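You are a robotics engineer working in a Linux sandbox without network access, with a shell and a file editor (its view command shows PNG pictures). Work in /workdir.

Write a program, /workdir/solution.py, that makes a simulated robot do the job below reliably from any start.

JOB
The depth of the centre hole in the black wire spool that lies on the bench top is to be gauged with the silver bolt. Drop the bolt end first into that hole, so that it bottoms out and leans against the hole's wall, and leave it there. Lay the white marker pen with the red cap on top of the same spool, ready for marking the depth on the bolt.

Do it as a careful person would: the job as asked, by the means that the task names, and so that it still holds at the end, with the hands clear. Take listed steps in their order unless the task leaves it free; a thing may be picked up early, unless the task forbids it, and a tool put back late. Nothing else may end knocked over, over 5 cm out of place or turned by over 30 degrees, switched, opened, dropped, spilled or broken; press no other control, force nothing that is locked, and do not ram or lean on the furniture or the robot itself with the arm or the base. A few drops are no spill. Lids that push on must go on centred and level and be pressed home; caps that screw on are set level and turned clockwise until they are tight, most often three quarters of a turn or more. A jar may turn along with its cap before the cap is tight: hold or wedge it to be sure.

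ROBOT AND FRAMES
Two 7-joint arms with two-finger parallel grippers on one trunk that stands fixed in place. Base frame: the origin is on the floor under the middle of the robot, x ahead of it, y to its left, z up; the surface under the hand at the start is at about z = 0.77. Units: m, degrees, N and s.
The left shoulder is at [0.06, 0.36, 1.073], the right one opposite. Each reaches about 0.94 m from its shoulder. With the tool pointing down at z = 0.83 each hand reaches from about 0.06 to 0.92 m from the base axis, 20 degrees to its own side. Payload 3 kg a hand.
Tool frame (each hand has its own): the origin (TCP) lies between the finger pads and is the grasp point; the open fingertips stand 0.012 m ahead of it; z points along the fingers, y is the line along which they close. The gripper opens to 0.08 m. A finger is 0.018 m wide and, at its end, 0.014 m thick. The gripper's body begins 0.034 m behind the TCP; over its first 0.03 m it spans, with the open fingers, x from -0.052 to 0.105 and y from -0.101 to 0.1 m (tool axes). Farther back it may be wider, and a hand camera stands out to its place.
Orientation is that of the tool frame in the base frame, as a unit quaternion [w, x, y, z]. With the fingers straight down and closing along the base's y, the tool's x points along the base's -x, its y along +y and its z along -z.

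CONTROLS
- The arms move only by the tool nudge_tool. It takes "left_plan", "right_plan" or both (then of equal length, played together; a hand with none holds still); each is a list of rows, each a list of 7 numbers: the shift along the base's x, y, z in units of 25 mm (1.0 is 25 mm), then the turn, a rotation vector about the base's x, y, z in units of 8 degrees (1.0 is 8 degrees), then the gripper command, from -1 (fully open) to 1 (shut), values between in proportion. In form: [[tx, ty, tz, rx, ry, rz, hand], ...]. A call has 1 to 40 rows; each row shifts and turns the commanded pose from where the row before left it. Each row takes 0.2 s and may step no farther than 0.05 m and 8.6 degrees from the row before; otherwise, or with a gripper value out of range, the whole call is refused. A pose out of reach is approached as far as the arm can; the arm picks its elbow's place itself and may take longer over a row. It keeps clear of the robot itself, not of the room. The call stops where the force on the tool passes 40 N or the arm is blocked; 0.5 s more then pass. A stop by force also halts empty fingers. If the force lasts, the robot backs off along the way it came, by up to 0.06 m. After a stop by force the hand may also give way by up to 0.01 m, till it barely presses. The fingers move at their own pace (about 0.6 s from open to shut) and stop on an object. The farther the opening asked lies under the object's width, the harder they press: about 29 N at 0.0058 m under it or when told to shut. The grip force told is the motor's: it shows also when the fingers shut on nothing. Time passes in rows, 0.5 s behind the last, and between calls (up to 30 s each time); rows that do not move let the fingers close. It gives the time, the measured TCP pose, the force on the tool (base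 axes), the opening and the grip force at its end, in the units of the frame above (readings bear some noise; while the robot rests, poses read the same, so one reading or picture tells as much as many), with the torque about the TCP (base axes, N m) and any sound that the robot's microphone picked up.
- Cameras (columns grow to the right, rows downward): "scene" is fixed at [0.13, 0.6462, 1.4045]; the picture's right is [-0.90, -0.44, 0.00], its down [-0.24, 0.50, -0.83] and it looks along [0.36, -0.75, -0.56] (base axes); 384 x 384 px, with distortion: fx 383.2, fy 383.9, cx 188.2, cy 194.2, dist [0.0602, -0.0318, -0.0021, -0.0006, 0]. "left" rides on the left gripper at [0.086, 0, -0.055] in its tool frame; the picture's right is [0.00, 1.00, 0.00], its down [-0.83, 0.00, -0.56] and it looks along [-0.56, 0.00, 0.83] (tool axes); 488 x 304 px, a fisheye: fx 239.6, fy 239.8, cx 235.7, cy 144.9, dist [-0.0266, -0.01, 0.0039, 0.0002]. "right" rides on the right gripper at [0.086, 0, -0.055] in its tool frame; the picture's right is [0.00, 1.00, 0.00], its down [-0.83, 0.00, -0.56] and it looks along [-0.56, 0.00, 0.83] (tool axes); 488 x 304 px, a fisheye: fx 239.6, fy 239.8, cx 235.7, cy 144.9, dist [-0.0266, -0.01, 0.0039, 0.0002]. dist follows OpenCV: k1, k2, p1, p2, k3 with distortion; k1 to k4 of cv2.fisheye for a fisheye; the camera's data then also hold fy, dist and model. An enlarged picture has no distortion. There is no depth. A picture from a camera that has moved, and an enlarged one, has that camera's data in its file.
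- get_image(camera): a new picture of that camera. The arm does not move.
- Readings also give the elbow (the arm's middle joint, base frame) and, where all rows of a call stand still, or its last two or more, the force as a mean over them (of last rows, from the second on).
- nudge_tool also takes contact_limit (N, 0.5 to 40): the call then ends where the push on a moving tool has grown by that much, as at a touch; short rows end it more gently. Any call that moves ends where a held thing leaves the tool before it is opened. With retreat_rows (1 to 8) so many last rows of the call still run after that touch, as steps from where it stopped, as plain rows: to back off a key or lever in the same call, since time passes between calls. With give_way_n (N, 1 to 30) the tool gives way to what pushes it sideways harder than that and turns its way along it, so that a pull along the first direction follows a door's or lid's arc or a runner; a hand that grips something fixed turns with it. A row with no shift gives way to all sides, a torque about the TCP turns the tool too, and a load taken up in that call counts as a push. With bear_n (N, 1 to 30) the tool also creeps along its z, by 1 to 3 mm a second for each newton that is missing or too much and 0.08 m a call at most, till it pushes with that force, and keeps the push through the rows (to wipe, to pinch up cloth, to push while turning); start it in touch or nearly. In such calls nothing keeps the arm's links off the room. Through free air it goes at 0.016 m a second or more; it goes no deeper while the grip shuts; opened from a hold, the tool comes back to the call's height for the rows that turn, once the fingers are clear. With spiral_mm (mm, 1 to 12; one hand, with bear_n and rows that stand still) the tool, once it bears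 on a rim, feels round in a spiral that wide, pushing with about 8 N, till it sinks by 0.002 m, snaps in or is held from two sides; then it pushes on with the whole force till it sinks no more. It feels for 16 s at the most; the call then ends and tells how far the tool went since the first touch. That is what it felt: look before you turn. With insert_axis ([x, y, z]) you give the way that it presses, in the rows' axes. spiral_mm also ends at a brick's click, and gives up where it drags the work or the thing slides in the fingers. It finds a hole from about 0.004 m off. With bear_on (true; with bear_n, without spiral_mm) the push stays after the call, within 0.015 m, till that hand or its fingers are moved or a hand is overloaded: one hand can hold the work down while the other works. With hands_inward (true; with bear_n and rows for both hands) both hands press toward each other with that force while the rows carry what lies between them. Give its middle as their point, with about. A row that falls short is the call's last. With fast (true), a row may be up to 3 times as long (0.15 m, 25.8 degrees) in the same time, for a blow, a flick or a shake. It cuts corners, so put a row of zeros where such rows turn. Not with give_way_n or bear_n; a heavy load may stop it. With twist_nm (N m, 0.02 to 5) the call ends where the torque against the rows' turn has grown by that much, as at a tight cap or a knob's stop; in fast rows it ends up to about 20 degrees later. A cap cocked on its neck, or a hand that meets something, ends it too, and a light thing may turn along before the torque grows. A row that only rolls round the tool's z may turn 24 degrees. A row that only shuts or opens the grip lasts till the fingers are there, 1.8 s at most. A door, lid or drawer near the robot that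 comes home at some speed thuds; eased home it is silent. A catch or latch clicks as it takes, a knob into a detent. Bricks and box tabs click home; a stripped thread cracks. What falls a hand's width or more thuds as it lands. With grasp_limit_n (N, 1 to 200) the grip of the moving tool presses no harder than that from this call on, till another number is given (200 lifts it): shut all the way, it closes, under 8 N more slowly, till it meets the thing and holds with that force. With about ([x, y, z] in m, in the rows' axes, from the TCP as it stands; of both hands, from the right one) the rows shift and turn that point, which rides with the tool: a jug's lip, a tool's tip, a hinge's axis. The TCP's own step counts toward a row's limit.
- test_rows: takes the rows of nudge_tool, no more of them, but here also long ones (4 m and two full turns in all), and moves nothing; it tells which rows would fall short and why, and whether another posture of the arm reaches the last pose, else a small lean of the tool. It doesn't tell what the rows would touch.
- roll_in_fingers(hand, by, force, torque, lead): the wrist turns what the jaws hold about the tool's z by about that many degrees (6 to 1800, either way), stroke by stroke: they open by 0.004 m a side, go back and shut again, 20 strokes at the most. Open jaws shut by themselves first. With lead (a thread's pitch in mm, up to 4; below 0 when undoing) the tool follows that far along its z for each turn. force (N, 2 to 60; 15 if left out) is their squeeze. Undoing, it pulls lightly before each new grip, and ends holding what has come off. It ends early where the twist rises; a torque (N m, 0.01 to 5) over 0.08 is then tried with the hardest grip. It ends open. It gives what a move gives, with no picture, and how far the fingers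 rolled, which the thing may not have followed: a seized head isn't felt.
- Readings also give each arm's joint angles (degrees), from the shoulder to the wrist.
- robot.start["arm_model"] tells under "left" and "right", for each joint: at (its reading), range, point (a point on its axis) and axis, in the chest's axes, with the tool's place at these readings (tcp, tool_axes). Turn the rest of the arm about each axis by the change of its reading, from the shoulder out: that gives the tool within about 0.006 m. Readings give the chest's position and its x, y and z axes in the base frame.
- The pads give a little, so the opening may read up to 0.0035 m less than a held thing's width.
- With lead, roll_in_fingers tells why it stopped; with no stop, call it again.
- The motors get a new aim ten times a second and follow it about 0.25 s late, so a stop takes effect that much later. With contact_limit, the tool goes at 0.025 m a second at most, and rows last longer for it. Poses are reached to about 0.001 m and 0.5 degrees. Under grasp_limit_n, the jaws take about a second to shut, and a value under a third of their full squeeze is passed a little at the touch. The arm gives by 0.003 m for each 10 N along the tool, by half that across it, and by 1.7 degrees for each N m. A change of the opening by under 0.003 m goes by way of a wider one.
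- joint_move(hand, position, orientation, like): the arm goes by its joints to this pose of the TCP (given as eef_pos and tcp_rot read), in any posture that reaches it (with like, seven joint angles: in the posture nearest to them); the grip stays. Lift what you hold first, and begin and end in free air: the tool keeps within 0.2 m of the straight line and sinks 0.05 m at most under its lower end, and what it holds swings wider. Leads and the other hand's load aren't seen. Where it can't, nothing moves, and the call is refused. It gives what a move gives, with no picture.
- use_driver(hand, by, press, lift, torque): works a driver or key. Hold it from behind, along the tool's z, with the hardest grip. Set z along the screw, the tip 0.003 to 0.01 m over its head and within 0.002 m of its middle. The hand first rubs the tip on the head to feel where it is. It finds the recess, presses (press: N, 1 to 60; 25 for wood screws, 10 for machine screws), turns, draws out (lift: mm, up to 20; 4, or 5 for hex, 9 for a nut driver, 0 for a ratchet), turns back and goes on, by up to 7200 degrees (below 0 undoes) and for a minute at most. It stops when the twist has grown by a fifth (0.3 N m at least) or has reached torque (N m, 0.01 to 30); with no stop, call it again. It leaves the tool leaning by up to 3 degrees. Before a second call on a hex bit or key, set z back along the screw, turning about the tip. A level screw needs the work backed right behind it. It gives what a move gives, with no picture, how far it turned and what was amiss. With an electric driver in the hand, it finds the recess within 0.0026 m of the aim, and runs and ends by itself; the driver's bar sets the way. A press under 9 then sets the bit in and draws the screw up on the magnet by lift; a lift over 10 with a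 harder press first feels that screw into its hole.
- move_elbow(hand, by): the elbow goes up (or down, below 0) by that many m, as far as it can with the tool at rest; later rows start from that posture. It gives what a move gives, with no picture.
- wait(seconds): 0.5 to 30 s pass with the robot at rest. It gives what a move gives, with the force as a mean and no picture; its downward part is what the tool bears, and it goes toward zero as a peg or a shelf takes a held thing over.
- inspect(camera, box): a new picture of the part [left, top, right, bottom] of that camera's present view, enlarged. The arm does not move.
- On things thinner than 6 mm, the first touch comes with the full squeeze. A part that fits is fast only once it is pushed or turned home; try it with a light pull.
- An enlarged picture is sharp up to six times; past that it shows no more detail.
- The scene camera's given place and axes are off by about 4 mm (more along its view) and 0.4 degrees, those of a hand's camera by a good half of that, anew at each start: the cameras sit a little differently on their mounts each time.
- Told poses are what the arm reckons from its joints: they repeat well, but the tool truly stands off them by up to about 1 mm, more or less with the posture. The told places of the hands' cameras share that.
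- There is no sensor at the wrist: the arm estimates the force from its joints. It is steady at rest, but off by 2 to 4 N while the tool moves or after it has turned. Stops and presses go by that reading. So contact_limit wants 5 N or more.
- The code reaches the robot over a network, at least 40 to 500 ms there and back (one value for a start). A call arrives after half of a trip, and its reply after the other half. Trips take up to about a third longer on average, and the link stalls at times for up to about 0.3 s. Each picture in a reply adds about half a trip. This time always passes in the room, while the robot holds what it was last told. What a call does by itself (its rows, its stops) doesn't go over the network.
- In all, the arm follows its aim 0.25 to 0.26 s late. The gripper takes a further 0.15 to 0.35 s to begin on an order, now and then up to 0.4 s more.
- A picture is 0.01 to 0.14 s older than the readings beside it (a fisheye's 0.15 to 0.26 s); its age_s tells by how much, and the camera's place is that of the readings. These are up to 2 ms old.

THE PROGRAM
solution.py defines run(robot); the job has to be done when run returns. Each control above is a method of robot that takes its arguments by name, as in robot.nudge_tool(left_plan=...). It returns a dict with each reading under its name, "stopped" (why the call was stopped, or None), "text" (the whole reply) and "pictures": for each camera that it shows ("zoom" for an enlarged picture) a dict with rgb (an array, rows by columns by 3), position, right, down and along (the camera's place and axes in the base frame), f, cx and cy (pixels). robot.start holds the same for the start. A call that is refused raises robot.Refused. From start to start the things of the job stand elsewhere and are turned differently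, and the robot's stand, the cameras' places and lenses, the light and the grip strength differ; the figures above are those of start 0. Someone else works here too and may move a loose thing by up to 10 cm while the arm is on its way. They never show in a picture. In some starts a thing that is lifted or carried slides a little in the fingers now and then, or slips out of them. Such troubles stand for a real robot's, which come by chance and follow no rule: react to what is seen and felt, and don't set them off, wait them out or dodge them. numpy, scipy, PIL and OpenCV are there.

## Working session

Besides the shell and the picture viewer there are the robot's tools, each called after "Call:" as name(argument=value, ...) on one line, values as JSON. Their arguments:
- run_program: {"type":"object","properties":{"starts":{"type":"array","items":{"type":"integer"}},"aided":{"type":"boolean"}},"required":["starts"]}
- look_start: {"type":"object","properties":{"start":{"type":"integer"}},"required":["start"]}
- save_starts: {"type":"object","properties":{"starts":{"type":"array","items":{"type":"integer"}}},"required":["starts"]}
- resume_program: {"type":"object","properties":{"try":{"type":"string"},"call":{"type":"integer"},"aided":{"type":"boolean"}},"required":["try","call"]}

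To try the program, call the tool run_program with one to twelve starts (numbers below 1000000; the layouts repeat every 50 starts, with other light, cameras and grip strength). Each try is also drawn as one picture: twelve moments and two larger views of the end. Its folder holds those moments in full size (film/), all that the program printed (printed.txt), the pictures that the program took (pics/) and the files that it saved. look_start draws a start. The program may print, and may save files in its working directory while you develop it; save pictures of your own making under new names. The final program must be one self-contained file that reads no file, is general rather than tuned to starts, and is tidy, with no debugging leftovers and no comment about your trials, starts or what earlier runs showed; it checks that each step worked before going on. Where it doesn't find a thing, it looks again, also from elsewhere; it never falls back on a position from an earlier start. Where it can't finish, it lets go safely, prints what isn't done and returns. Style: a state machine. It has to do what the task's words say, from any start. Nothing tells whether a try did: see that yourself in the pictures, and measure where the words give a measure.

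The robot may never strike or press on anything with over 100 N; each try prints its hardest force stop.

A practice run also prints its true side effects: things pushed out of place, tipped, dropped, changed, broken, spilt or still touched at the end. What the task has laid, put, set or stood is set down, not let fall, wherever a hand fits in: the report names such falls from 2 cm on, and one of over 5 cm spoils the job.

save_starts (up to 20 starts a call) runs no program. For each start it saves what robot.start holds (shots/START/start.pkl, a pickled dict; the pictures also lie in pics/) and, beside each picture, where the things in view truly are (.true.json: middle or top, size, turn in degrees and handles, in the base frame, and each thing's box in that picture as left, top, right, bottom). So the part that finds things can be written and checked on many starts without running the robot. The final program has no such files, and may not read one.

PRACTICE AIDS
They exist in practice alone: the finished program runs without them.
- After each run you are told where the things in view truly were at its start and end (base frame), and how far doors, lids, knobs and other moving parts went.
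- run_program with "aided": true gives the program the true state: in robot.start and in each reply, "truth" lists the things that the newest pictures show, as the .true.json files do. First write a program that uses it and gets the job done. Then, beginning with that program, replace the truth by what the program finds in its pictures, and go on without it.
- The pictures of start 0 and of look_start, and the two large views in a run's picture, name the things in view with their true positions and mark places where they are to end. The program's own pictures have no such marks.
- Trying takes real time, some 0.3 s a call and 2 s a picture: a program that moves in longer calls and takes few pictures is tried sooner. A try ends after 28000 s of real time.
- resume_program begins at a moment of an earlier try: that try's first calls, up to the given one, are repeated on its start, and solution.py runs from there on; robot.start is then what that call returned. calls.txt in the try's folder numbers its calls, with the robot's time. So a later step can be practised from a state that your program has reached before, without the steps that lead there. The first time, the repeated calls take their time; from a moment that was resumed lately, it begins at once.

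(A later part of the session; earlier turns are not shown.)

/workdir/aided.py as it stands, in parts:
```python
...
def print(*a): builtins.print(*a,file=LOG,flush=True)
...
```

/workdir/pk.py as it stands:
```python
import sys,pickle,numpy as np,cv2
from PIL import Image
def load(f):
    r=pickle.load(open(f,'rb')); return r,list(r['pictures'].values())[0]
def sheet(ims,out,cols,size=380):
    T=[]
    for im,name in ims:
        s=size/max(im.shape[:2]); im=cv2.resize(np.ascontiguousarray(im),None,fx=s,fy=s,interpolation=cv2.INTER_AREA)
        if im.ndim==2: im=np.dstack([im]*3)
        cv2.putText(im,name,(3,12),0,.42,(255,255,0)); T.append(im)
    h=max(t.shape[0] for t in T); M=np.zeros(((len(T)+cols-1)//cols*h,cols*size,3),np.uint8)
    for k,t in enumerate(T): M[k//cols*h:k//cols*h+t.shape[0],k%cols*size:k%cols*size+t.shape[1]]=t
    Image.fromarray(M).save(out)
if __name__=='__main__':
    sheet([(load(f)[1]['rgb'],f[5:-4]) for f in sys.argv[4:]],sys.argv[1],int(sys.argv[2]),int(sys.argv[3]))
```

```bash
cd /workdir; f(){ sed -n "$2" runs/007_start$1/log.txt | grep -vE "^(left|right|chest|clock)" | sed -E "s/, \('weld.*//; s/None \[[^]]*\]//; s/  +/ /g" | cut -c1-$3; }; echo 5; grep -n -E "stopped" runs/007_start{5,15,29}/log.txt | grep err | cut -c1-420; f 5 14,30p 170; echo 29; f 29 14,75p 150 | grep -vE "hover|view"
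```

```text
5
runs/007_start5/log.txt:35:21.2 view left [0.5274 0.1458 0.8919] [-25.  26.   0.] err [-36.8   7.7 -25.7] 31.26 stopped in row 1 (left hand): the held thing left the tool; the commanded pose is now the measured one [21.1, 20.2, 8.8, 122.2, -16.4, 64.5, -15.1] [-0.2, -0.8, -0.8] 0.0 26.7 []
runs/007_start5/log.txt:109:62.9 lay right [ 0.5372 -0.1657  0.8385] [22.  0.  0.] err [-0.2  0.2  0.2] 0.44 stopped in row 9 (right hand): the force on the tool changed by as much as was asked; the commanded pose now lies on the row's line, as far along as the tool got [13.8, 18.3, 7.9, 134.2, -4.4, 28.0, 3.0] [0.8, 0.4, 1.4] 0.0155 35.2 []
runs/007_start15/log.txt:75:76.7 carry right [0.5344 0.0436 0.8635] [98.  0.  0.] err [ 19.9 -90.5  -0.9] 0.32 stopped in row 12 (right hand): the held thing left the tool; the commanded pose is now the measured one [17.7, 24.4, 14.6, 119.8, -9.8, 36.9, -59.4] [1.8, 0.7, 0.1] 0.0 31.1 []
runs/007_start29/log.txt:19:13.6 down left [0.7182 0.1775 0.7897] [-40. -15.  -8.] err [0.4 0.4 4.9] 0.22 stopped in row 9 (left hand): the force on the tool changed by as much as was asked; the commanded pose now lies on the row's line, as far along as the tool got [-4.5, 44.7, 19.7, 102.7, 1.5, 25.2, -31.5] [-0.4, 0.7, 2.3] 0.0346 0.1 []
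runs/007_start29/log.txt:66:28.0 view left [0.7389 0.1276 0.8996] [-19.   4.   0.] err [-16.2  35.9 -30.7] 24.98 stopped in row 1 (left hand): the held thing left the tool; the commanded pose is now the measured one [-2.7, 36.4, 19.2, 103.9, 3.5, 30.1, -24.2] [1.8, -0.7, -1.3] 0.0 26.7 []
 TR [('bolt', [0.485, 0.172, 0.779], 124.0, 0), ('mark', [0.474, -0.332, 0.779], 22.0, 0)]
 bolthover [('bolt', [0.474, 0.178, 0.779], 124.0, 0, [0.77, 0.787]), ('mark', [0.474, -0.332, 0.779], 22.0, 0, [0.77, 0.788])
MOVED
11.3 view left [0.5227 0.1566 0.8919] [-24. 26. 0.] err [-0.3 -0.2 -0.7] 0.16 [2.5, -0.3, -1.6] 0.0342 0.0 []
 TR [('bolt', [0.474, 0.178, 0.779], 124.0, 0), ('mark', [0.474, -0.332, 0.779], 22.0, 0)]
 boltview [('bolt', [0.474, 0.178, 0.779], 124.0, 0, [0.77, 0.787]), ('mark', [0.474, -0.332, 0.779], 22.0, 0, [0.77, 0.788])
every row is in reach
13.6 hover left [0.4906 0.1534 0.8363] [-56. 28. 0.] err [-0.4 -0. 0.2] 0.12 [2.8, -3.6, -0.5] 0.0342 0.0 []
 TR [('bolt', [0.474, 0.178, 0.779], 124.0, 0), ('mark', [0.474, -0.332, 0.779], 22.0, 0)]
 bolthover [('bolt', [0.474, 0.178, 0.779], 124.0, 0, [0.77, 0.787]), ('mark', [0.474, -0.332, 0.779], 22.0, 0, [0.77, 0.788])
14.5 left [0.4906 0.1534 0.8113] [-56. 28. 0.] err [-0.2 -0.2 0.2] 0.2 [1.6, -2.0, -0.4] 0.0342 0.1 []
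 TR [('bolt', [0.474, 0.178, 0.779], 124.0, 0), ('mark', [0.474, -0.332, 0.779], 22.0, 0)]
 boltlow [('bolt', [0.474, 0.178, 0.779], 124.0, 0, [0.77, 0.787]), ('mark', [0.474, -0.332, 0.779], 22.0, 0, [0.77, 0.788])
17.1 down left [0.4906 0.1534 0.7863] [-56. 28. 0.] err [-0.2 0.6 -0.3] 0.12 [-2.8, 1.0, 1.0] 0.0342 0.1 []
 TR [('bolt', [0.474, 0.178, 0.779], 124.0, 0), ('mark', [0.474, -0.332, 0.779], 22.0, 0)]
18.9 grip left [0.4906 0.1534 0.7863] [-56. 28. 0.] err [-0.1 0.6 -0.2] 0.12 [-3.1, 1.1, 0.8] 0.018 35.1 []
 TR [('bolt', [0.474, 0.178, 0.779], 124.0, 0), ('mark', [0.474, -0.332, 0.779], 22.0, 0)]
29
 TR [('bolt', [0.739, 0.158, 0.779], -40.0, 0), ('mark', [0.553, -0.175, 0.779], -44.0, 0)]
10.8 left [0.7182 0.1775 0.8147] [-40. -15. -8.] err [0.5 0.7 0.1] 0.12 [1.0, -1.1, 0.6] 0.0344 0.1 []
 TR [('bolt', [0.739, 0.158, 0.779], -40.0, 0), ('mark', [0.553, -0.175, 0.779], -44.0, 0)]
 boltlow [('bolt', [0.739, 0.158, 0.779], -40.0, 0, [0.77, 0.787]), ('mark', [0.553, -0.175, 0.779], -44.0, 0, [0.77, 0.788])
13.6 down left [0.7182 0.1775 0.7897] [-40. -15. -8.] err [0.4 0.4 4.9] 0.22 stopped in row 9 (left hand): the force on the tool changed by as much as
 TR [('bolt', [0.739, 0.158, 0.779], -40.0, 0), ('mark', [0.553, -0.175, 0.779], -44.0, 0)]
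stopped in row 9 (left hand): the force on the tool changed by as much as was asked; the commanded pose now lies on the row's line, as far along as th
15.1 grip left [0.7186 0.1779 0.7946] [-40. -15. -8.] err [0.5 0.1 1.9] 0.11 [-1.7, 0.3, 6.0] 0.0 23.4 []
 TR [('bolt', [0.745, 0.147, 0.78], -34.0, 4), ('mark', [0.553, -0.175, 0.779], -44.0, 0)]
16.6 lift left [0.7182 0.1775 0.8697] [-40. -15. -8.] err [-0.4 -0.4 0.2] 0.28 [-1.2, -1.3, 0.1] 0.0 23.3 []
 TR [('bolt', [0.745, 0.147, 0.779], -34.0, 0), ('mark', [0.553, -0.175, 0.779], -44.0, 0)]
 boltlift [('bolt', [0.745, 0.147, 0.779], -34.0, 0, [0.77, 0.787]), ('mark', [0.553, -0.175, 0.779], -44.0, 0, [0.77, 0.788])
LOST
 TR [('bolt', [0.745, 0.147, 0.779], -34.0, 0), ('mark', [0.553, -0.175, 0.779], -44.0, 0)]
every row is in reach
 TR [('bolt', [0.745, 0.147, 0.779], -34.0, 0), ('mark', [0.553, -0.175, 0.779], -44.0, 0)]
21.6 left [0.7222 0.1643 0.8147] [-34. -15. -8.] err [-0.2 -0.6 -0.2] 0.19 [-3.0, 1.1, 1.8] 0.0339 0.1 []
 TR [('bolt', [0.745, 0.147, 0.779], -34.0, 0), ('mark', [0.553, -0.175, 0.779], -44.0, 0)]
 boltlow [('bolt', [0.745, 0.147, 0.779], -34.0, 0, [0.77, 0.787]), ('mark', [0.553, -0.175, 0.779], -44.0, 0, [0.77, 0.788])
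24.2 down left [0.7222 0.1643 0.7897] [-34. -15. -8.] err [-0.2 0. 0.2] 0.19 [2.3, -1.8, 0.0] 0.0339 0.1 []
 TR [('bolt', [0.745, 0.147, 0.779], -34.0, 0), ('mark', [0.553, -0.175, 0.779], -44.0, 0)]
25.6 grip left [0.7222 0.1643 0.7897] [-34. -15. -8.] err [0.2 0. 1.3] 0.28 [0.8, -0.4, 3.8] 0.016 34.0 []
 TR [('bolt', [0.743, 0.145, 0.78], -37.0, 19), ('mark', [0.553, -0.175, 0.779], -44.0, 0)]
27.1 lift left [0.7222 0.1643 0.8697] [-34. -15. -8.] err [-0.6 -0.2 -0.7] 0.22 [3.6, 1.3, -1.9] 0.0 26.8 []
 TR [('bolt', [0.732, 0.13, 0.775], -20.0, 172), ('mark', [0.553, -0.175, 0.779], -44.0, 0)]
 boltlift [('bolt', [0.732, 0.13, 0.775], -20.0, 172, [0.763, 0.788]), ('mark', [0.553, -0.175, 0.779], -44.0, 0, [0.77, 0.788])
LOST
 TR [('bolt', [0.732, 0.13, 0.775], -20.0, 172), ('mark', [0.553, -0.175, 0.779], -44.0, 0)]
```

```bash
cd /workdir; python pk.py m1.png 6 255 runs/007_start*/*inhole.pkl runs/007_start29/*{boltview,boltlift}.pkl runs/007_start15/*{boltview,boltlift}.pkl runs/007_start49/*{penover,finalz,inserted}.pkl
```

```text
(no output)
```

View /workdir/m1.png

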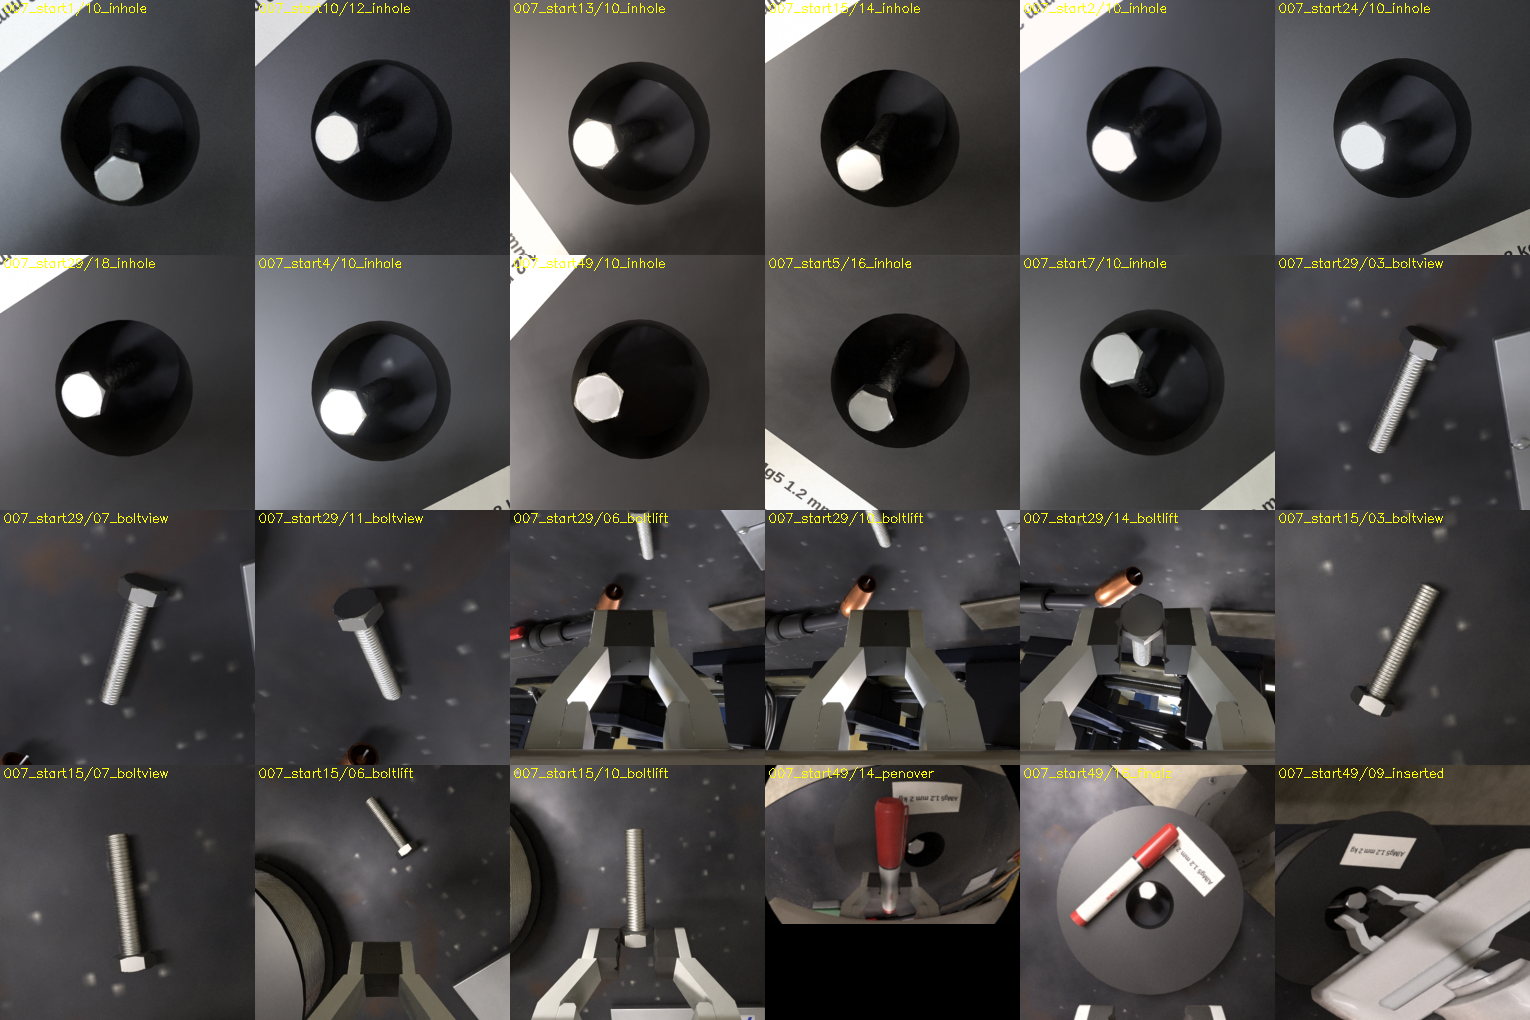

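```bash
cd /workdir; cat > part_vision.py <<'E'
"""Gauge the spool's centre hole with the bolt, then lay the marker pen on the spool.

Lengths are in metres and angles in degrees. Places are in the base frame unless
a name or a comment says otherwise.
"""
import itertools
from dataclasses import dataclass

import cv2
import numpy as np
from scipy import ndimage, optimize
from scipy.spatial.transform import Rotation

# The things of the job.
BENCH_Z = 0.77
SPOOL_TOP_Z = BENCH_Z + 0.055
SPOOL_RADIUS = 0.1
HOLE_RADIUS = 0.026
BOLT_LENGTH = 0.058
THREAD_LENGTH = 0.05
THREAD_PITCH = 0.0015
HEAD_OFFSET = 0.0255        # from the bolt's middle to the middle of its head
HEAD_RADIUS = 0.0085        # across the flats
PEN_LENGTH = 0.135
PEN_RADIUS = 0.009

# The robot.
SIDE = {"left": 1, "right": -1}
SHOULDER = np.array([0.06, 0.36])
CAMERA_PLACE = np.array([0.086, 0.0, -0.055])                                   # tool frame
CAMERA_AXES = np.array([[0, 1, 0], [-0.826, 0, -0.563], [-0.563, 0, 0.826]])    # right, down, along
FULL_OPENING = 0.08
UP = np.array([0.0, 0.0, 1.0])
FINGERS_DOWN = np.diag([-1.0, 1.0, -1.0])


# ---------------------------------------------------------------- geometry

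def unit(yaw):
    return np.array([np.cos(np.radians(yaw)), np.sin(np.radians(yaw)), 0.0])


def bearing(vector):
    return np.degrees(np.arctan2(vector[1], vector[0]))


def wrap(angle):
    return (angle + 180) % 360 - 180


def apart(a, b):
    """Horizontal distance between points."""
    return np.linalg.norm(np.asarray(a)[..., :2] - np.asarray(b)[..., :2], axis=-1)


def at_height(point, z):
    return np.array([point[0], point[1], z])


def frame(angles):
    """Tool axes for (yaw, pitch, roll). Zero is fingers down; a positive pitch raises the camera."""
    yaw, pitch, roll = angles
    return Rotation.from_euler("ZXY", [yaw, roll, pitch], degrees=True).as_matrix() @ FINGERS_DOWN


def block(xs, ys, zs):
    """Points that fill the ranges xs and ys at each of the depths zs."""
    spans = [np.linspace(a, b, int((b - a) / 0.006) + 2) for a, b in (xs, ys)]
    return np.stack(np.meshgrid(*spans, zs), -1).reshape(-1, 3)


def finger_blocks(opening):
    """Pads and shanks of both fingers, in the tool frame."""
    y = opening / 2
    pad = block((-0.009, 0.009), (y, y + 0.0145), (0.012, -0.007))
    shank = np.vstack([block((-0.009, 0.009), (y + 0.008, y + 0.016), (-0.007,)),
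                       block((-0.011, 0.011), (y + 0.011, y + 0.026), (-0.022, -0.034))])
    return [pad, shank, pad * [1, -1, 1], shank * [1, -1, 1]]


def hand_points(opening):
    """Outline of fingers, body, rear housing and camera, in the tool frame."""
    body = block((-0.021, 0.021), (-0.103, 0.103), (-0.034, -0.06))
    housing = block((-0.052, -0.02), (-0.017, 0.017), (-0.044, -0.08))
    camera = [block((x, x), (-0.016, 0.016), (z,))
              for x, z in ((0.073, -0.06), (0.091, -0.047), (0.108, -0.068))]
    return np.vstack([*finger_blocks(opening), body, housing, *camera])


@dataclass
class Rod:
    """A lying bolt or pen. Its yaw points to the bolt's threaded end, or to the pen's cap."""
    middle: np.ndarray
    yaw: float

    def point(self, along):
        return self.middle + along * unit(self.yaw)


# ---------------------------------------------------------------- vision

class Picture:
    """A hand camera's picture. mount_error (tool frame) corrects the camera's told place."""

    def __init__(self, data, mount_error=(0, 0, 0), opening=FULL_OPENING):
        self.data = data
        self.axes = np.array([data["right"], data["down"], data["along"]])
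        self.tool_axes = self.axes.T @ CAMERA_AXES
        self.tcp = data["position"] - self.tool_axes @ CAMERA_PLACE
        self.eye = data["position"] + self.tool_axes @ mount_error
        self.opening = opening

    def project(self, points):
        x, y, z = np.moveaxis((points - self.eye) @ self.axes.T, -1, 0)
        if self.data.get("model") == "fisheye":
            r = np.hypot(x, y) + 1e-9
            t = np.minimum(np.arctan2(r, z), 1.5)
            scale = t * np.polyval([*self.data["dist"][::-1], 1], t * t) / r
        else:
            scale = 1 / np.maximum(z, 1e-3)
        f = self.data["f"]
        return np.stack([self.data["cx"] + f * x * scale,
                         self.data["cy"] + self.data.get("fy", f) * y * scale], -1)

    def sample(self, points):
        """Colours at a grid of points, and which of them the camera sees past its own hand."""
        rgb = self.data["rgb"].astype(np.float32)
        pixels = self.project(points).astype(np.float32)
        clear = np.ones(rgb.shape[:2], np.uint8)
        for part in finger_blocks(self.opening):
            outline = self.project(part @ self.tool_axes.T + self.tcp).astype(np.int32)
            cv2.fillConvexPoly(clear, cv2.convexHull(outline), 0)
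        right, down, along = np.moveaxis((points - self.eye) @ self.axes.T, -1, 0)
        seen = cv2.remap(clear, pixels, None, cv2.INTER_NEAREST) > 0
        seen &= (down < 0.62 * along) & (np.hypot(right, down) < 1.7 * along)
        return cv2.remap(rgb, pixels, None, cv2.INTER_LINEAR, borderMode=cv2.BORDER_REPLICATE), seen


class Plan:
    """A picture redrawn to scale on the level plane through centre. Columns run along yaw."""

    def __init__(self, picture, centre, half, cell, yaw=0.0):
        self.centre, self.cell, self.yaw = centre, cell, yaw
        self.steps = np.arange(-round(half / cell), round(half / cell) + 1) * cell
        self.along, self.across = np.meshgrid(self.steps, self.steps)
        self.points = self.place(self.along[..., None], self.across[..., None])
        self.rgb, self.seen = picture.sample(self.points)

    def place(self, along, across):
        return self.centre + along * unit(self.yaw) + across * unit(self.yaw + 90)

    def blur(self, layer, size):
        return cv2.GaussianBlur(layer.astype(np.float32), (0, 0), size / self.cell)

    def light(self):
        """Log brightness, so that contrasts don't depend on the exposure."""
        return np.log(self.rgb.mean(-1) + 10)

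    def redness(self):
        red, green, blue = np.moveaxis(self.rgb, -1, 0)
        return (red - np.maximum(green, blue) - np.maximum(green - blue, 0)) / (red + 20)

    def read(self, layer, along, across):
        """Values of a layer at places given in the plan's own axes."""
        index = (np.array(np.broadcast_arrays(across, along)) - self.steps[0]) / self.cell
        return ndimage.map_coordinates(layer, index, order=1, mode="nearest")

    def shifted(self, layer, yaw, along, across=0.0):
        """For each cell, the layer's value at that offset from it."""
        dx, dy, _ = np.round((along * unit(yaw) + across * unit(yaw + 90)) / self.cell).astype(int)
        return np.roll(layer, (-dy, -dx), (0, 1))

    def peaks(self, score, least, count):
        """Cells of the best local maxima."""
        score = np.where(self.seen, score, -np.inf)
        cells = []
        while len(cells) < count and score.max() > least:
            cells.append(np.unravel_index(score.argmax(), score.shape))
            score[apart(self.points, self.points[cells[-1]]) < 0.04] = -np.inf
        return cells


def spool_guesses(picture):
    """Places that look like a dark round hole at the height of the spool's top."""
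    plan = Plan(picture, at_height(picture.eye, SPOOL_TOP_Z), 0.5, 0.002)
    dy, dx = np.gradient(plan.blur(plan.light(), 0.002))
    strength = np.hypot(dx, dy) + 0.03
    score = np.mean([plan.shifted((dx * unit(yaw)[0] + dy * unit(yaw)[1]) / strength, yaw, HOLE_RADIUS)
                     for yaw in range(0, 360, 10)], 0)
    return [plan.points[cell] for cell in plan.peaks(score, 0.35, 3)]


def fit_hole(picture, guess):
    """Middle and apparent radius of the spool's hole near a guess, or None."""
    plan = Plan(picture, guess, 0.045, 0.0004)
    light = plan.blur(plan.light(), 0.0005)
    radii = np.arange(0.016, 0.036, 0.0001)
    spokes = np.array([unit(yaw)[:2] for yaw in range(0, 360, 4)])
    along, across = spokes.T[..., None] * radii
    rise = np.gradient(plan.read(np.exp(light), along, across), axis=1)
    rise *= plan.read(ndimage.minimum_filter(plan.seen, 7).astype(float), along, across) > 0.5
    edge_radii = radii[rise.argmax(1)]
    inside, outside = (plan.read(light, *(spokes.T * (edge_radii + step))) for step in (-0.003, 0.003))
    edge = (spokes * edge_radii[:, None])[outside - inside > 0.25]
    if len(edge) < len(spokes) / 2:
        return None

    def misfit(circle):
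        return apart(edge, circle) - circle[2]

    circle = np.array([0, 0, HOLE_RADIUS])
    for scale in (0.002, 0.0003):
        circle = optimize.least_squares(misfit, circle, loss="cauchy", f_scale=scale, x_scale=0.001).x
    if np.sum(abs(misfit(circle)) < 0.001) < len(spokes) / 2 or abs(circle[2] - HOLE_RADIUS) > 0.003:
        return None
    return plan.place(*circle[:2]), circle[2]


def bolt_likeness(plan):
    """Returns a function of yaw that scores each cell as the middle of a short, thin, bright bar."""
    light = plan.blur(plan.light(), 0.002)
    grey = plan.blur(np.log(plan.rgb.min(-1) + 10), 0.002)

    def score(yaw):
        bar = np.sort([plan.shifted(grey, yaw, s) for s in np.linspace(-0.019, 0.019, 5)], 0)
        ring = [(s, t) for s in (-0.015, 0, 0.015) for t in (-0.011, 0.011)] + [(-0.04, 0), (0.04, 0)]
        around = np.sort([plan.shifted(light, yaw, s, t) for s, t in ring], 0)
        return bar[:2].mean(0) - around[-2:].mean(0)

    return score


def pen_likeness(plan):
    """Returns a function of yaw that scores each cell as the middle of a white bar with a red cap."""
    red = plan.blur(plan.redness(), 0.002)
    white = plan.blur(np.log(plan.rgb.min(-1) + 10), 0.002)

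    def score(yaw):
        cap = np.min([plan.shifted(red, yaw, s) for s in (0.03, 0.042, 0.054)], 0)
        barrel = np.min([plan.shifted(white, yaw, s) for s in (-0.048, -0.036, 0.0, 0.008)], 0)
        beside = np.median([plan.shifted(white, yaw, s, t)
                            for s in (-0.045, 0.0, 0.04) for t in (-0.02, 0.02)], 0)
        return np.minimum(cap, 0.6 * (barrel - beside))

    return score


def rod_guesses(picture, likeness, spool):
    """Likely rods on the bench and on the spool's top, the best first."""
    found = []
    on_bench = Plan(picture, at_height(picture.eye, BENCH_Z + PEN_RADIUS), 0.44, 0.002)
    on_spool = Plan(picture, spool + PEN_RADIUS * UP, 0.18, 0.002)
    share = (picture.eye[2] - on_spool.centre[2]) / (picture.eye[2] - on_bench.centre[2])
    on_bench.seen &= apart(picture.eye + share * (on_bench.points - picture.eye), spool) > SPOOL_RADIUS
    on_spool.seen &= apart(on_spool.points, spool) < SPOOL_RADIUS
    yaws = np.arange(0, 360, 10)
    for plan in (on_bench, on_spool):
        scores = np.array(list(map(likeness(plan), yaws)))
        best, turn = scores.max(0), yaws[scores.argmax(0)]
        found += [(best[cell], Rod(plan.points[cell], turn[cell])) for cell in plan.peaks(best, 0.17, 3)]
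    return [rod for _, rod in sorted(found, key=lambda pair: -pair[0])[:3]]
E
cat > tv.py <<'E'
import sys,glob,pickle,json,time
from part_vision import *
import part_vision as V
def things(r):
    t=r.get('truth') or []
    return {x['name']:x for x in (t['things'] if isinstance(t,dict) else t)}
def load(f):
    r=pickle.load(open(f,'rb')); c,d=list(r['pictures'].items())[0]
    st=r['st']; h=min(SIDE,key=lambda h:np.linalg.norm(np.array(st[h+'_eef_pos'])-d['position']))
    T=things(st); T.update(things(r))
    return Picture(d,opening=st[h+'_gripper_width']),T,h
SP='welding wire spool'
def spy():
    old=Plan.peaks; L=[]
    def peaks(s,score,least,count):
        c=old(s,score,least,count); L.append([(round(float(score[k]),2),s.points[k]) for k in old(s,score,-9,3)]); return c
    Plan.peaks=peaks; return L
E
cat > t2.py <<'E'
from tv import *
L=spy()
def show(c): return ' '.join(f"{s}{'*' if apart(p,c)<.015 else ''}" for s,p in sorted(sum(L,[]),key=lambda a:-a[0])[:3])
for f in sorted(glob.glob('runs/00[67]*/*survey*.pkl')):
    p,T,h=load(f); S=at_height(T[SP]['centre'],SPOOL_TOP_Z); t=time.time()
    L.clear(); g=spool_guesses(p); o=show(S); fits=[fit_hole(p,x) for x in g]
    o+=' fit '+' '.join('-' if x is None else f'{np.round((x[0]-S)[:2]*1e3,1)} r{x[1]*1e3:.1f}' for x in fits)
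    L.clear()
    if h=='left': rod_guesses(p,bolt_likeness,S); o+=' | bolt '+show(T['bolt']['centre'])
    else: rod_guesses(p,pen_likeness,S); o+=' | pen '+show(T['marker pen']['centre'])
    print(f[5:17],h[0],o,round(time.time()-t,1))
E
python t2.py
```

```text
006_start0/0 l 0.95* 0.59 0.57 fit [-1.6 -2.1] r25.6 - - | bolt 0.81* 0.19 0.15 1.8
006_start0/0 r 0.86* 0.51 0.45 fit [-5.1 -0.4] r25.0 - - | pen 0.53* 0.14 0.13 1.0
006_start3/0 l 0.95* 0.6 0.56 fit [-1.  -5.3] r25.5 - - | bolt 1.25* 0.19 0.18 1.5
006_start3/0 r 0.89* 0.48 0.44 fit [ 2.1 -1. ] r25.6 - - | pen 0.56* 0.22 0.14 1.1
007_start1/0 l 0.93* 0.57 0.55 fit [ 0.1 -0.1] r25.0 - - | bolt 1.04* 0.35 0.28 1.5
007_start1/0 r 0.88* 0.49 0.48 fit [-1.  -4.2] r25.2 - - | pen 0.49* 0.15 0.13 1.0
007_start10/ l 0.94* 0.58 0.51 fit [-1.8 -3.4] r25.3 - - | bolt 1.12* 0.19 0.12 1.6
007_start10/ r 0.87* 0.48 0.47 fit [0.8 1.4] r25.5 - - | pen 0.51* 0.15 0.13 1.0
007_start13/ l 0.94* 0.58 0.53 fit [-1.4 -3.8] r25.8 - - | bolt 0.94* 0.42 0.41 1.5
007_start13/ r 0.86* 0.46 0.45 fit [ 1.2 -5.9] r25.0 - - | pen 0.52* 0.21 0.2 1.0
007_start15/ l 0.92* 0.56 0.56 fit [ 2.7 -0.9] r25.4 - - | bolt 0.8* 0.63 0.3 1.8
007_start15/ r 0.89* 0.6 0.48 fit [-0.5  3.6] r26.0 - - | pen 0.55* 0.14 0.11 1.0
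007_start2/0 l 0.91* 0.54 0.54 fit [-0.8  3.5] r24.5 - - | bolt 1.14* 0.36 0.34 1.4
007_start2/0 r 0.89* 0.44 0.43 fit [2.1 2.4] r25.7 - - | pen 0.55* 0.2 0.17 1.0
007_start21/ l 0.92* 0.6 0.58 fit [ 0.2 -5.8] r25.7 - - | bolt 1.1* 0.27 0.23 1.5
007_start21/ r 0.86* 0.53 0.5 fit [-0.7 -4.3] r25.0 - - | pen 0.51* 0.29 0.13 1.0
007_start24/ l 0.91* 0.56 0.56 fit [-2.8 -1.7] r25.6 - - | bolt 1.07* 0.79 0.18 1.5
007_start24/ r 0.89* 0.57 0.47 fit [ 2.4 -0.6] r25.6 - - | pen 0.55* 0.27 0.21 1.2
007_start29/ l 0.92* 0.6 0.52 fit [-1.7 -3.6] r25.3 - - | bolt 1.08* 0.31 0.29 1.5
007_start29/ r 0.89* 0.59 0.54 fit [-5.8 -2. ] r25.6 - - | pen 0.52* 0.18 0.1 1.1
007_start4/0 l 0.93* 0.54 0.52 fit [-0.4 -2.2] r25.5 - - | bolt 0.99* 0.62 0.28 1.7
007_start4/0 r 0.87* 0.53 0.52 fit [-0.9 -2.5] r25.3 - - | pen 0.58* 0.16 0.09 1.3
007_start49/ l 0.95* 0.63 0.57 fit [ 0.9 -1.2] r25.5 - - | bolt 1.16* 0.17 0.1 1.8
007_start49/ r 0.88* 0.48 0.47 fit [-1.4 -0.6] r25.0 - - | pen 0.54* 0.23 0.2 1.4
007_start5/0 l 0.93* 0.59 0.56 fit [-0.9  4.4] r25.0 - - | bolt 0.66* 0.12 0.05 1.8
007_start5/0 r 0.9* 0.52 0.46 fit [ 0.7 -1. ] r25.7 - - | pen 0.53* 0.18 0.14 1.3
007_start7/0 l 0.94* 0.58 0.57 fit [-5.1 -2.6] r25.6 - - | bolt 0.89* 0.17 0.15 1.8
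007_start7/0 r 0.88* 0.5 0.48 fit [-0.2 -3.5] r25.4 - - | pen 0.5* 0.23 0.13 1.1
```

```bash
cd /workdir; sed -i 's/plan.peaks(score, 0.35, 3)/plan.peaks(score, 0.6, 3)/' part_vision.py; cat >> part_vision.py <<'E'


def blob_axis(plan, mask, reach):
    """Middle and direction of the blob that lies along the plan's middle line, or None."""
    labels, _ = ndimage.label(mask)
    hits = labels[mask & (abs(plan.along) < reach) & (abs(plan.across) < 0.008)]
    if not hits.size:
        return None
    points = plan.points[labels == np.bincount(hits).argmax()]
    if len(points) < 20:
        return None
    yaw = bearing(np.linalg.eigh(np.cov(points[:, :2].T))[1][:, 1])
    return Rod(points.mean(0), plan.yaw + wrap(2 * (yaw - plan.yaw)) / 2)


def stretch(plan, inside, bridge):
    """Both ends of the longest run in a profile, with gaps up to the length bridge closed."""
    labels, count = ndimage.label(ndimage.binary_closing(inside, np.ones(int(bridge / plan.cell))))
    if not count:
        return 0.0, 0.0
    run = plan.steps[labels == 1 + np.bincount(labels)[1:].argmax()]
    return run[0], run[-1]


def thread_ripple(plan):
    """How strongly the brightness ripples along the plan at the thread's pitch."""
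    light = plan.blur(plan.light(), 0.0002)
    pitch = round(THREAD_PITCH / plan.cell)
    ripple = cv2.blur(abs(light - cv2.blur(light, (pitch | 1, 1))), (pitch | 1, 3))
    return ndimage.grey_opening(ripple, (1, 3 * pitch)), ripple


def fit_bolt(picture, guess):
    """The lying bolt near a guess in an enlarged picture, or None."""
    rod = guess
    for _ in range(2):
        plan = Plan(picture, rod.middle, 0.05, 0.0002, rod.yaw)
        thread = plan.blur(thread_ripple(plan)[0], 0.0005)
        grain = np.median(thread)
        level = np.percentile(thread[(abs(plan.along) < 0.025) & (abs(plan.across) < 0.012)], 80)
        if level < 2 * grain:
            return None
        rod = blob_axis(plan, (thread > grain + 0.4 * (level - grain)) & plan.seen, 0.02)
        if rod is None:
            return None

    plan = Plan(picture, rod.middle, 0.05, 0.0002, rod.yaw)
    thread, ripple = thread_ripple(plan)
    profile = thread[abs(plan.steps) < 0.004].mean(0) - grain
    first, last = stretch(plan, profile > 0.4 * np.median(profile[abs(plan.steps) < 0.02]), 0.003)
    if abs(last - first - THREAD_LENGTH) > 0.009:
        return None

    def head_signs(end, way):
        """The head goes on past the thread and has sharp edges beyond the shank's width."""
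        past = (plan.along - end) * way
        ears = (abs(past - 0.003) < 0.007) & (abs(abs(plan.across) - 0.008) < 0.002)
        flat = (abs(past - 0.004) < 0.002) & (abs(plan.across) < 0.004)
        light = plan.light()
        return np.log(ripple[ears].mean()) + max(np.median(light[flat]) - np.median(light), 0)

    lead = head_signs(first, -1) - head_signs(last, 1)
    DBG.append((level / grain, last - first, lead))
    if abs(lead) < 0.25:
        return None
    if lead > 0:
        return Rod(rod.point(last - BOLT_LENGTH / 2), wrap(rod.yaw))
    return Rod(rod.point(first + BOLT_LENGTH / 2), wrap(rod.yaw + 180))


def fit_pen(picture, guess):
    """The lying pen near a guess, or None."""
    def masks(plan):
        white = np.log(plan.rgb.min(-1) + 10)
        barrel = np.percentile(white[(abs(plan.along + 0.02) < 0.03) & (abs(plan.across) < 0.015)], 80)
        ground = np.median(white[plan.seen])
        red = plan.blur(plan.redness(), 0.0005) > 0.3
        return (plan.blur(white, 0.0005) > max((barrel + ground) / 2, ground + 0.25)) & ~red, red

    plan = Plan(picture, guess.middle, 0.1, 0.0005, guess.yaw)
    if not plan.seen.any():
        return None
    body = np.logical_or(*masks(plan)) & plan.seen & (abs(plan.across) < 0.022)
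    rod = blob_axis(plan, ndimage.binary_closing(body, np.ones((1, 15))), 0.05)
    if rod is None:
        return None
    plan = Plan(picture, rod.middle, 0.1, 0.0005, rod.yaw)
    white, red = ((mask & plan.seen)[abs(plan.steps) < 0.005].mean(0) for mask in masks(plan))
    first, last = stretch(plan, white + red > 0.5, 0.007)
    DBG.append((last - first,))
    if abs(last - first - PEN_LENGTH) > 0.015:
        return None
    return Rod(rod.point((first + last) / 2), wrap(rod.yaw))
DBG=[]
E
cat > t3.py <<'E'
from tv import *
rng=np.random.default_rng(0)
for f in sorted(sum([glob.glob(a) for a in sys.argv[2:]],[])):
    p,T,h=load(f); t=T['bolt' if sys.argv[1]=='b' else 'marker pen']; c=np.array(t['centre']); DBG.clear()
    g=Rod(at_height(c+rng.normal(0,.004,3),(BENCH_Z if c[2]<.82 else SPOOL_TOP_Z)+.009),t['yaw']+rng.normal(0,5)+(180*rng.integers(2) if sys.argv[1]=='b' else 0))
    r=(fit_bolt if sys.argv[1]=='b' else fit_pen)(p,g)
    print(f[9:-4],None if r is None else (np.round([(r.middle-c)@unit(t['yaw'])*1e3,(r.middle-c)@unit(t['yaw']+90)*1e3,wrap(r.yaw-t['yaw'])],1)),np.round(DBG,3).ravel())
E
python t3.py b 'runs/00[67]*/*boltview.pkl' 'runs/007_start[12457]/*bolthover.pkl'; python t3.py p 'runs/00[7]*/*penview.pkl'
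```

```text
start0/03_boltview [-0.2  2.2  1.3] [18.956  0.053  2.796]
start3/03_boltview [ 4.2  1.4 -0.7] [ 8.873  0.053 -2.29 ]
start1/03_boltview [ 2.3 -0.7  0.8] [12.851  0.053 -2.17 ]
start1/04_bolthover [ 0.6  0.7 -1.9] [9.096 0.056 2.117]
start10/03_boltview [0.  1.1 0.4] [5.839 0.055 1.969]
start10/05_boltview [-0.6  0.4  0.4] [ 7.95   0.054 -1.952]
start13/03_boltview [1.8 1.2 1.6] [28.881  0.054 -3.037]
start15/03_boltview [-1.3  0.5  1.6] [13.231  0.055  2.694]
start15/07_boltview [-0.8  1.   1.4] [ 8.24   0.054 -2.188]
start2/03_boltview [ 1.8 -1.   0.4] [36.753  0.052 -2.932]
start2/04_bolthover [ 1.4 -1.  -0.5] [14.541  0.054  2.492]
start21/03_boltview [1.4 3.8 1.6] [13.28   0.059 -1.687]
start21/07_boltview [-0.8  3.7  1.4] [14.075  0.058 -1.897]
start21/11_boltview [1.1 3.7 1.6] [13.287  0.057  1.849]
start21/15_boltview [0.9 2.4 2.3] [14.786  0.057 -2.09 ]
start24/03_boltview [ 0.5 -0.7  0.7] [11.066  0.053 -2.503]
start29/03_boltview [ 3.9 -0.8  0.9] [15.343  0.05  -2.456]
start29/07_boltview [ 1.5 -2.2  0.9] [13.842  0.05  -1.909]
start29/11_boltview [ 3.4 -6.2 -2.3] [15.507  0.047 -2.541]
start4/03_boltview [-0.1 -1.1  1. ] [31.231  0.054 -2.877]
start4/04_bolthover [-1.4  1.   0.5] [17.273  0.056  2.534]
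start49/03_boltview [0.6 1.9 2.9] [42.424  0.053  3.187]
start5/03_boltview [2.2 0.6 0.3] [25.239  0.053  2.573]
start5/04_bolthover None []
start5/05_boltview [3.6 0.1 0.2] [29.963  0.053  2.584]
start5/06_bolthover [ 2.1 -0.6  1. ] [10.679  0.055 -2.135]
start5/09_boltview [ 3.  -1.7  1.8] [17.258  0.055  2.504]
start5/10_bolthover [ 2.4 -1.2  1.5] [ 9.605  0.055 -2.085]
start7/03_boltview [4.2 2.4 1.2] [31.028  0.055  2.813]
start7/04_bolthover [ 4.1 -0.   1.8] [11.953  0.058 -2.135]
start1/11_penview [-0.8  0.3 -0.9] [0.138]
start10/13_penview None [0.164]
start13/11_penview [-2.6  3.2 -0.6] [0.139]
start15/15_penview [ 2.6  2.5 -1.1] [0.142]
start15/19_penview [ 2.2  2.5 -0.7] [0.142]
start2/11_penview [ 3.7  1.6 -0.5] [0.14]
start21/19_penview [ 0.7 -2.2 -0.5] [0.139]
start24/11_penview [ 0.1  2.4 -1.2] [0.14]
start29/19_penview [-2.2 -1.5 -0.3] [0.138]
start4/11_penview [ 1.4 -0.3 -0.1] [0.14]
start49/11_penview [0.1 1.  5.2] [0.137]
start5/17_penview None [0.117]
start7/11_penview [ 1.9  0.  -0.7] [0.14]
```

```bash
cd /workdir; grep -A1 -E " (lift|carry|insert|grip|) left" runs/007_start49/log.txt | sed -E "s/, \('mark.*//; s/None \[[^]]*\]//; s/  +/ /g" | grep -v '^--' | cut -c1-130; cat > t4.py <<'E'
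from tv import *
from pk import sheet
ims=[]
for f in sorted(glob.glob('runs/00[67]*/*inhole.pkl'))[1:]:
    p,T,h=load(f); S=at_height(T[SP]['centre'],SPOOL_TOP_Z); c,r=fit_hole(p,S)
    print(f[9:-4],np.round((c-S)*1e3,1),round(r*1e3,2))
    pl=Plan(p,c,.03,.0002); ims.append((np.clip((pl.light()-2.3)*170,0,255).astype(np.uint8),f[9:-4]))
for f in sorted(glob.glob('runs/007*/*boltlow.pkl'))[:6]+sorted(glob.glob('runs/007*/*penlow.pkl'))[:6]: ims.append((load(f)[0].data['rgb'],f[9:-4]))
sheet(ims,'m1.png',6,250)
E
python t4.py
```

```text
11.9 left [0.3575 0.4092 0.8104] [-58. -15. 0.] err [0.9 0.4 0.8] 0.29 [-0.5, -0.8, -0.6] 0.0342 0.0 []
 TR [('bolt', [0.372, 0.386, 0.779], -58.0, 0)
15.7 grip left [0.3575 0.4092 0.7854] [-58. -15. 0.] err [0.8 0. 0.6] 0.29 [0.7, 0.1, 0.7] 0.0183 25.2 []
 TR [('bolt', [0.372, 0.386, 0.779], -59.0, 0)
17.1 lift left [0.3575 0.4092 0.8654] [-58. -15. 0.] err [ 0.8 -0.3 0.6] 0.35 [0.4, 0.7, -1.5] 0.0183 24.7 []
 TR [('bolt', [0.373, 0.386, 0.859], -59.0, 1)
21.8 carry left [ 0.4135 -0.0531 0.9076] [51. 57. 0.] err [ 0.2 -0.4 1.7] 0.19 [-0.1, -1.9, -0.3] 0.016 25.3 []
 TR [('bolt', [0.412, -0.058, 0.879], 42.0, 71)
22.7 left [ 0.4135 -0.0531 0.8926] [51. 57. 0.] err [ 0.8 -0.3 1.3] 0.24 [0.7, -2.7, 1.4] 0.016 25.7 []
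 TR [('bolt', [0.413, -0.058, 0.863], 41.0, 71)
25.7 insert left [ 0.4135 -0.0531 0.8476] [51. 57. 0.] err [ 0.4 -0.1 0.3] 0.19 [0.2, -1.2, -0.6] 0.016 24.8 []
 TR [('bolt', [0.412, -0.058, 0.818], 41.0, 71)
27.2 grip left [ 0.4135 -0.0531 0.8476] [51. 57. 0.] err [ 0.3 -0.1 0.3] 0.19 [0.4, -1.4, 0.0] 0.0358 0.0 []
 TR [('bolt', [0.407, -0.062, 0.799], 7.0, 86)
28.5 left [ 0.4135 -0.0531 0.9176] [51. 57. 0.] err [ 0.3 -0.8 -0.1] 0.35 [1.1, -0.1, -1.5] 0.0358 0.1 []
 TR [('bolt', [0.407, -0.062, 0.799], 7.0, 86)
start3/11_inhole [-1.8 -4.   0. ] 25.87
start1/10_inhole [1.7 0.3 0. ] 26.21
start10/12_inhole [-1.8  0.2  0. ] 26.46
start13/10_inhole [ 0.1 -0.6  0. ] 26.5
start15/14_inhole [ 1.3 -2.1  0. ] 26.09
start2/10_inhole [1.8 1.6 0. ] 25.31
start24/10_inhole [-1.5  0.2  0. ] 26.07
start29/18_inhole [-1.9 -1.9  0. ] 25.82
start4/10_inhole [ 0.4 -1.6  0. ] 26.17
start49/10_inhole [ 1.  -0.4  0. ] 25.87
start5/16_inhole [1.  2.5 0. ] 25.87
start7/10_inhole [-1.8  2.5  0. ] 26.91
```

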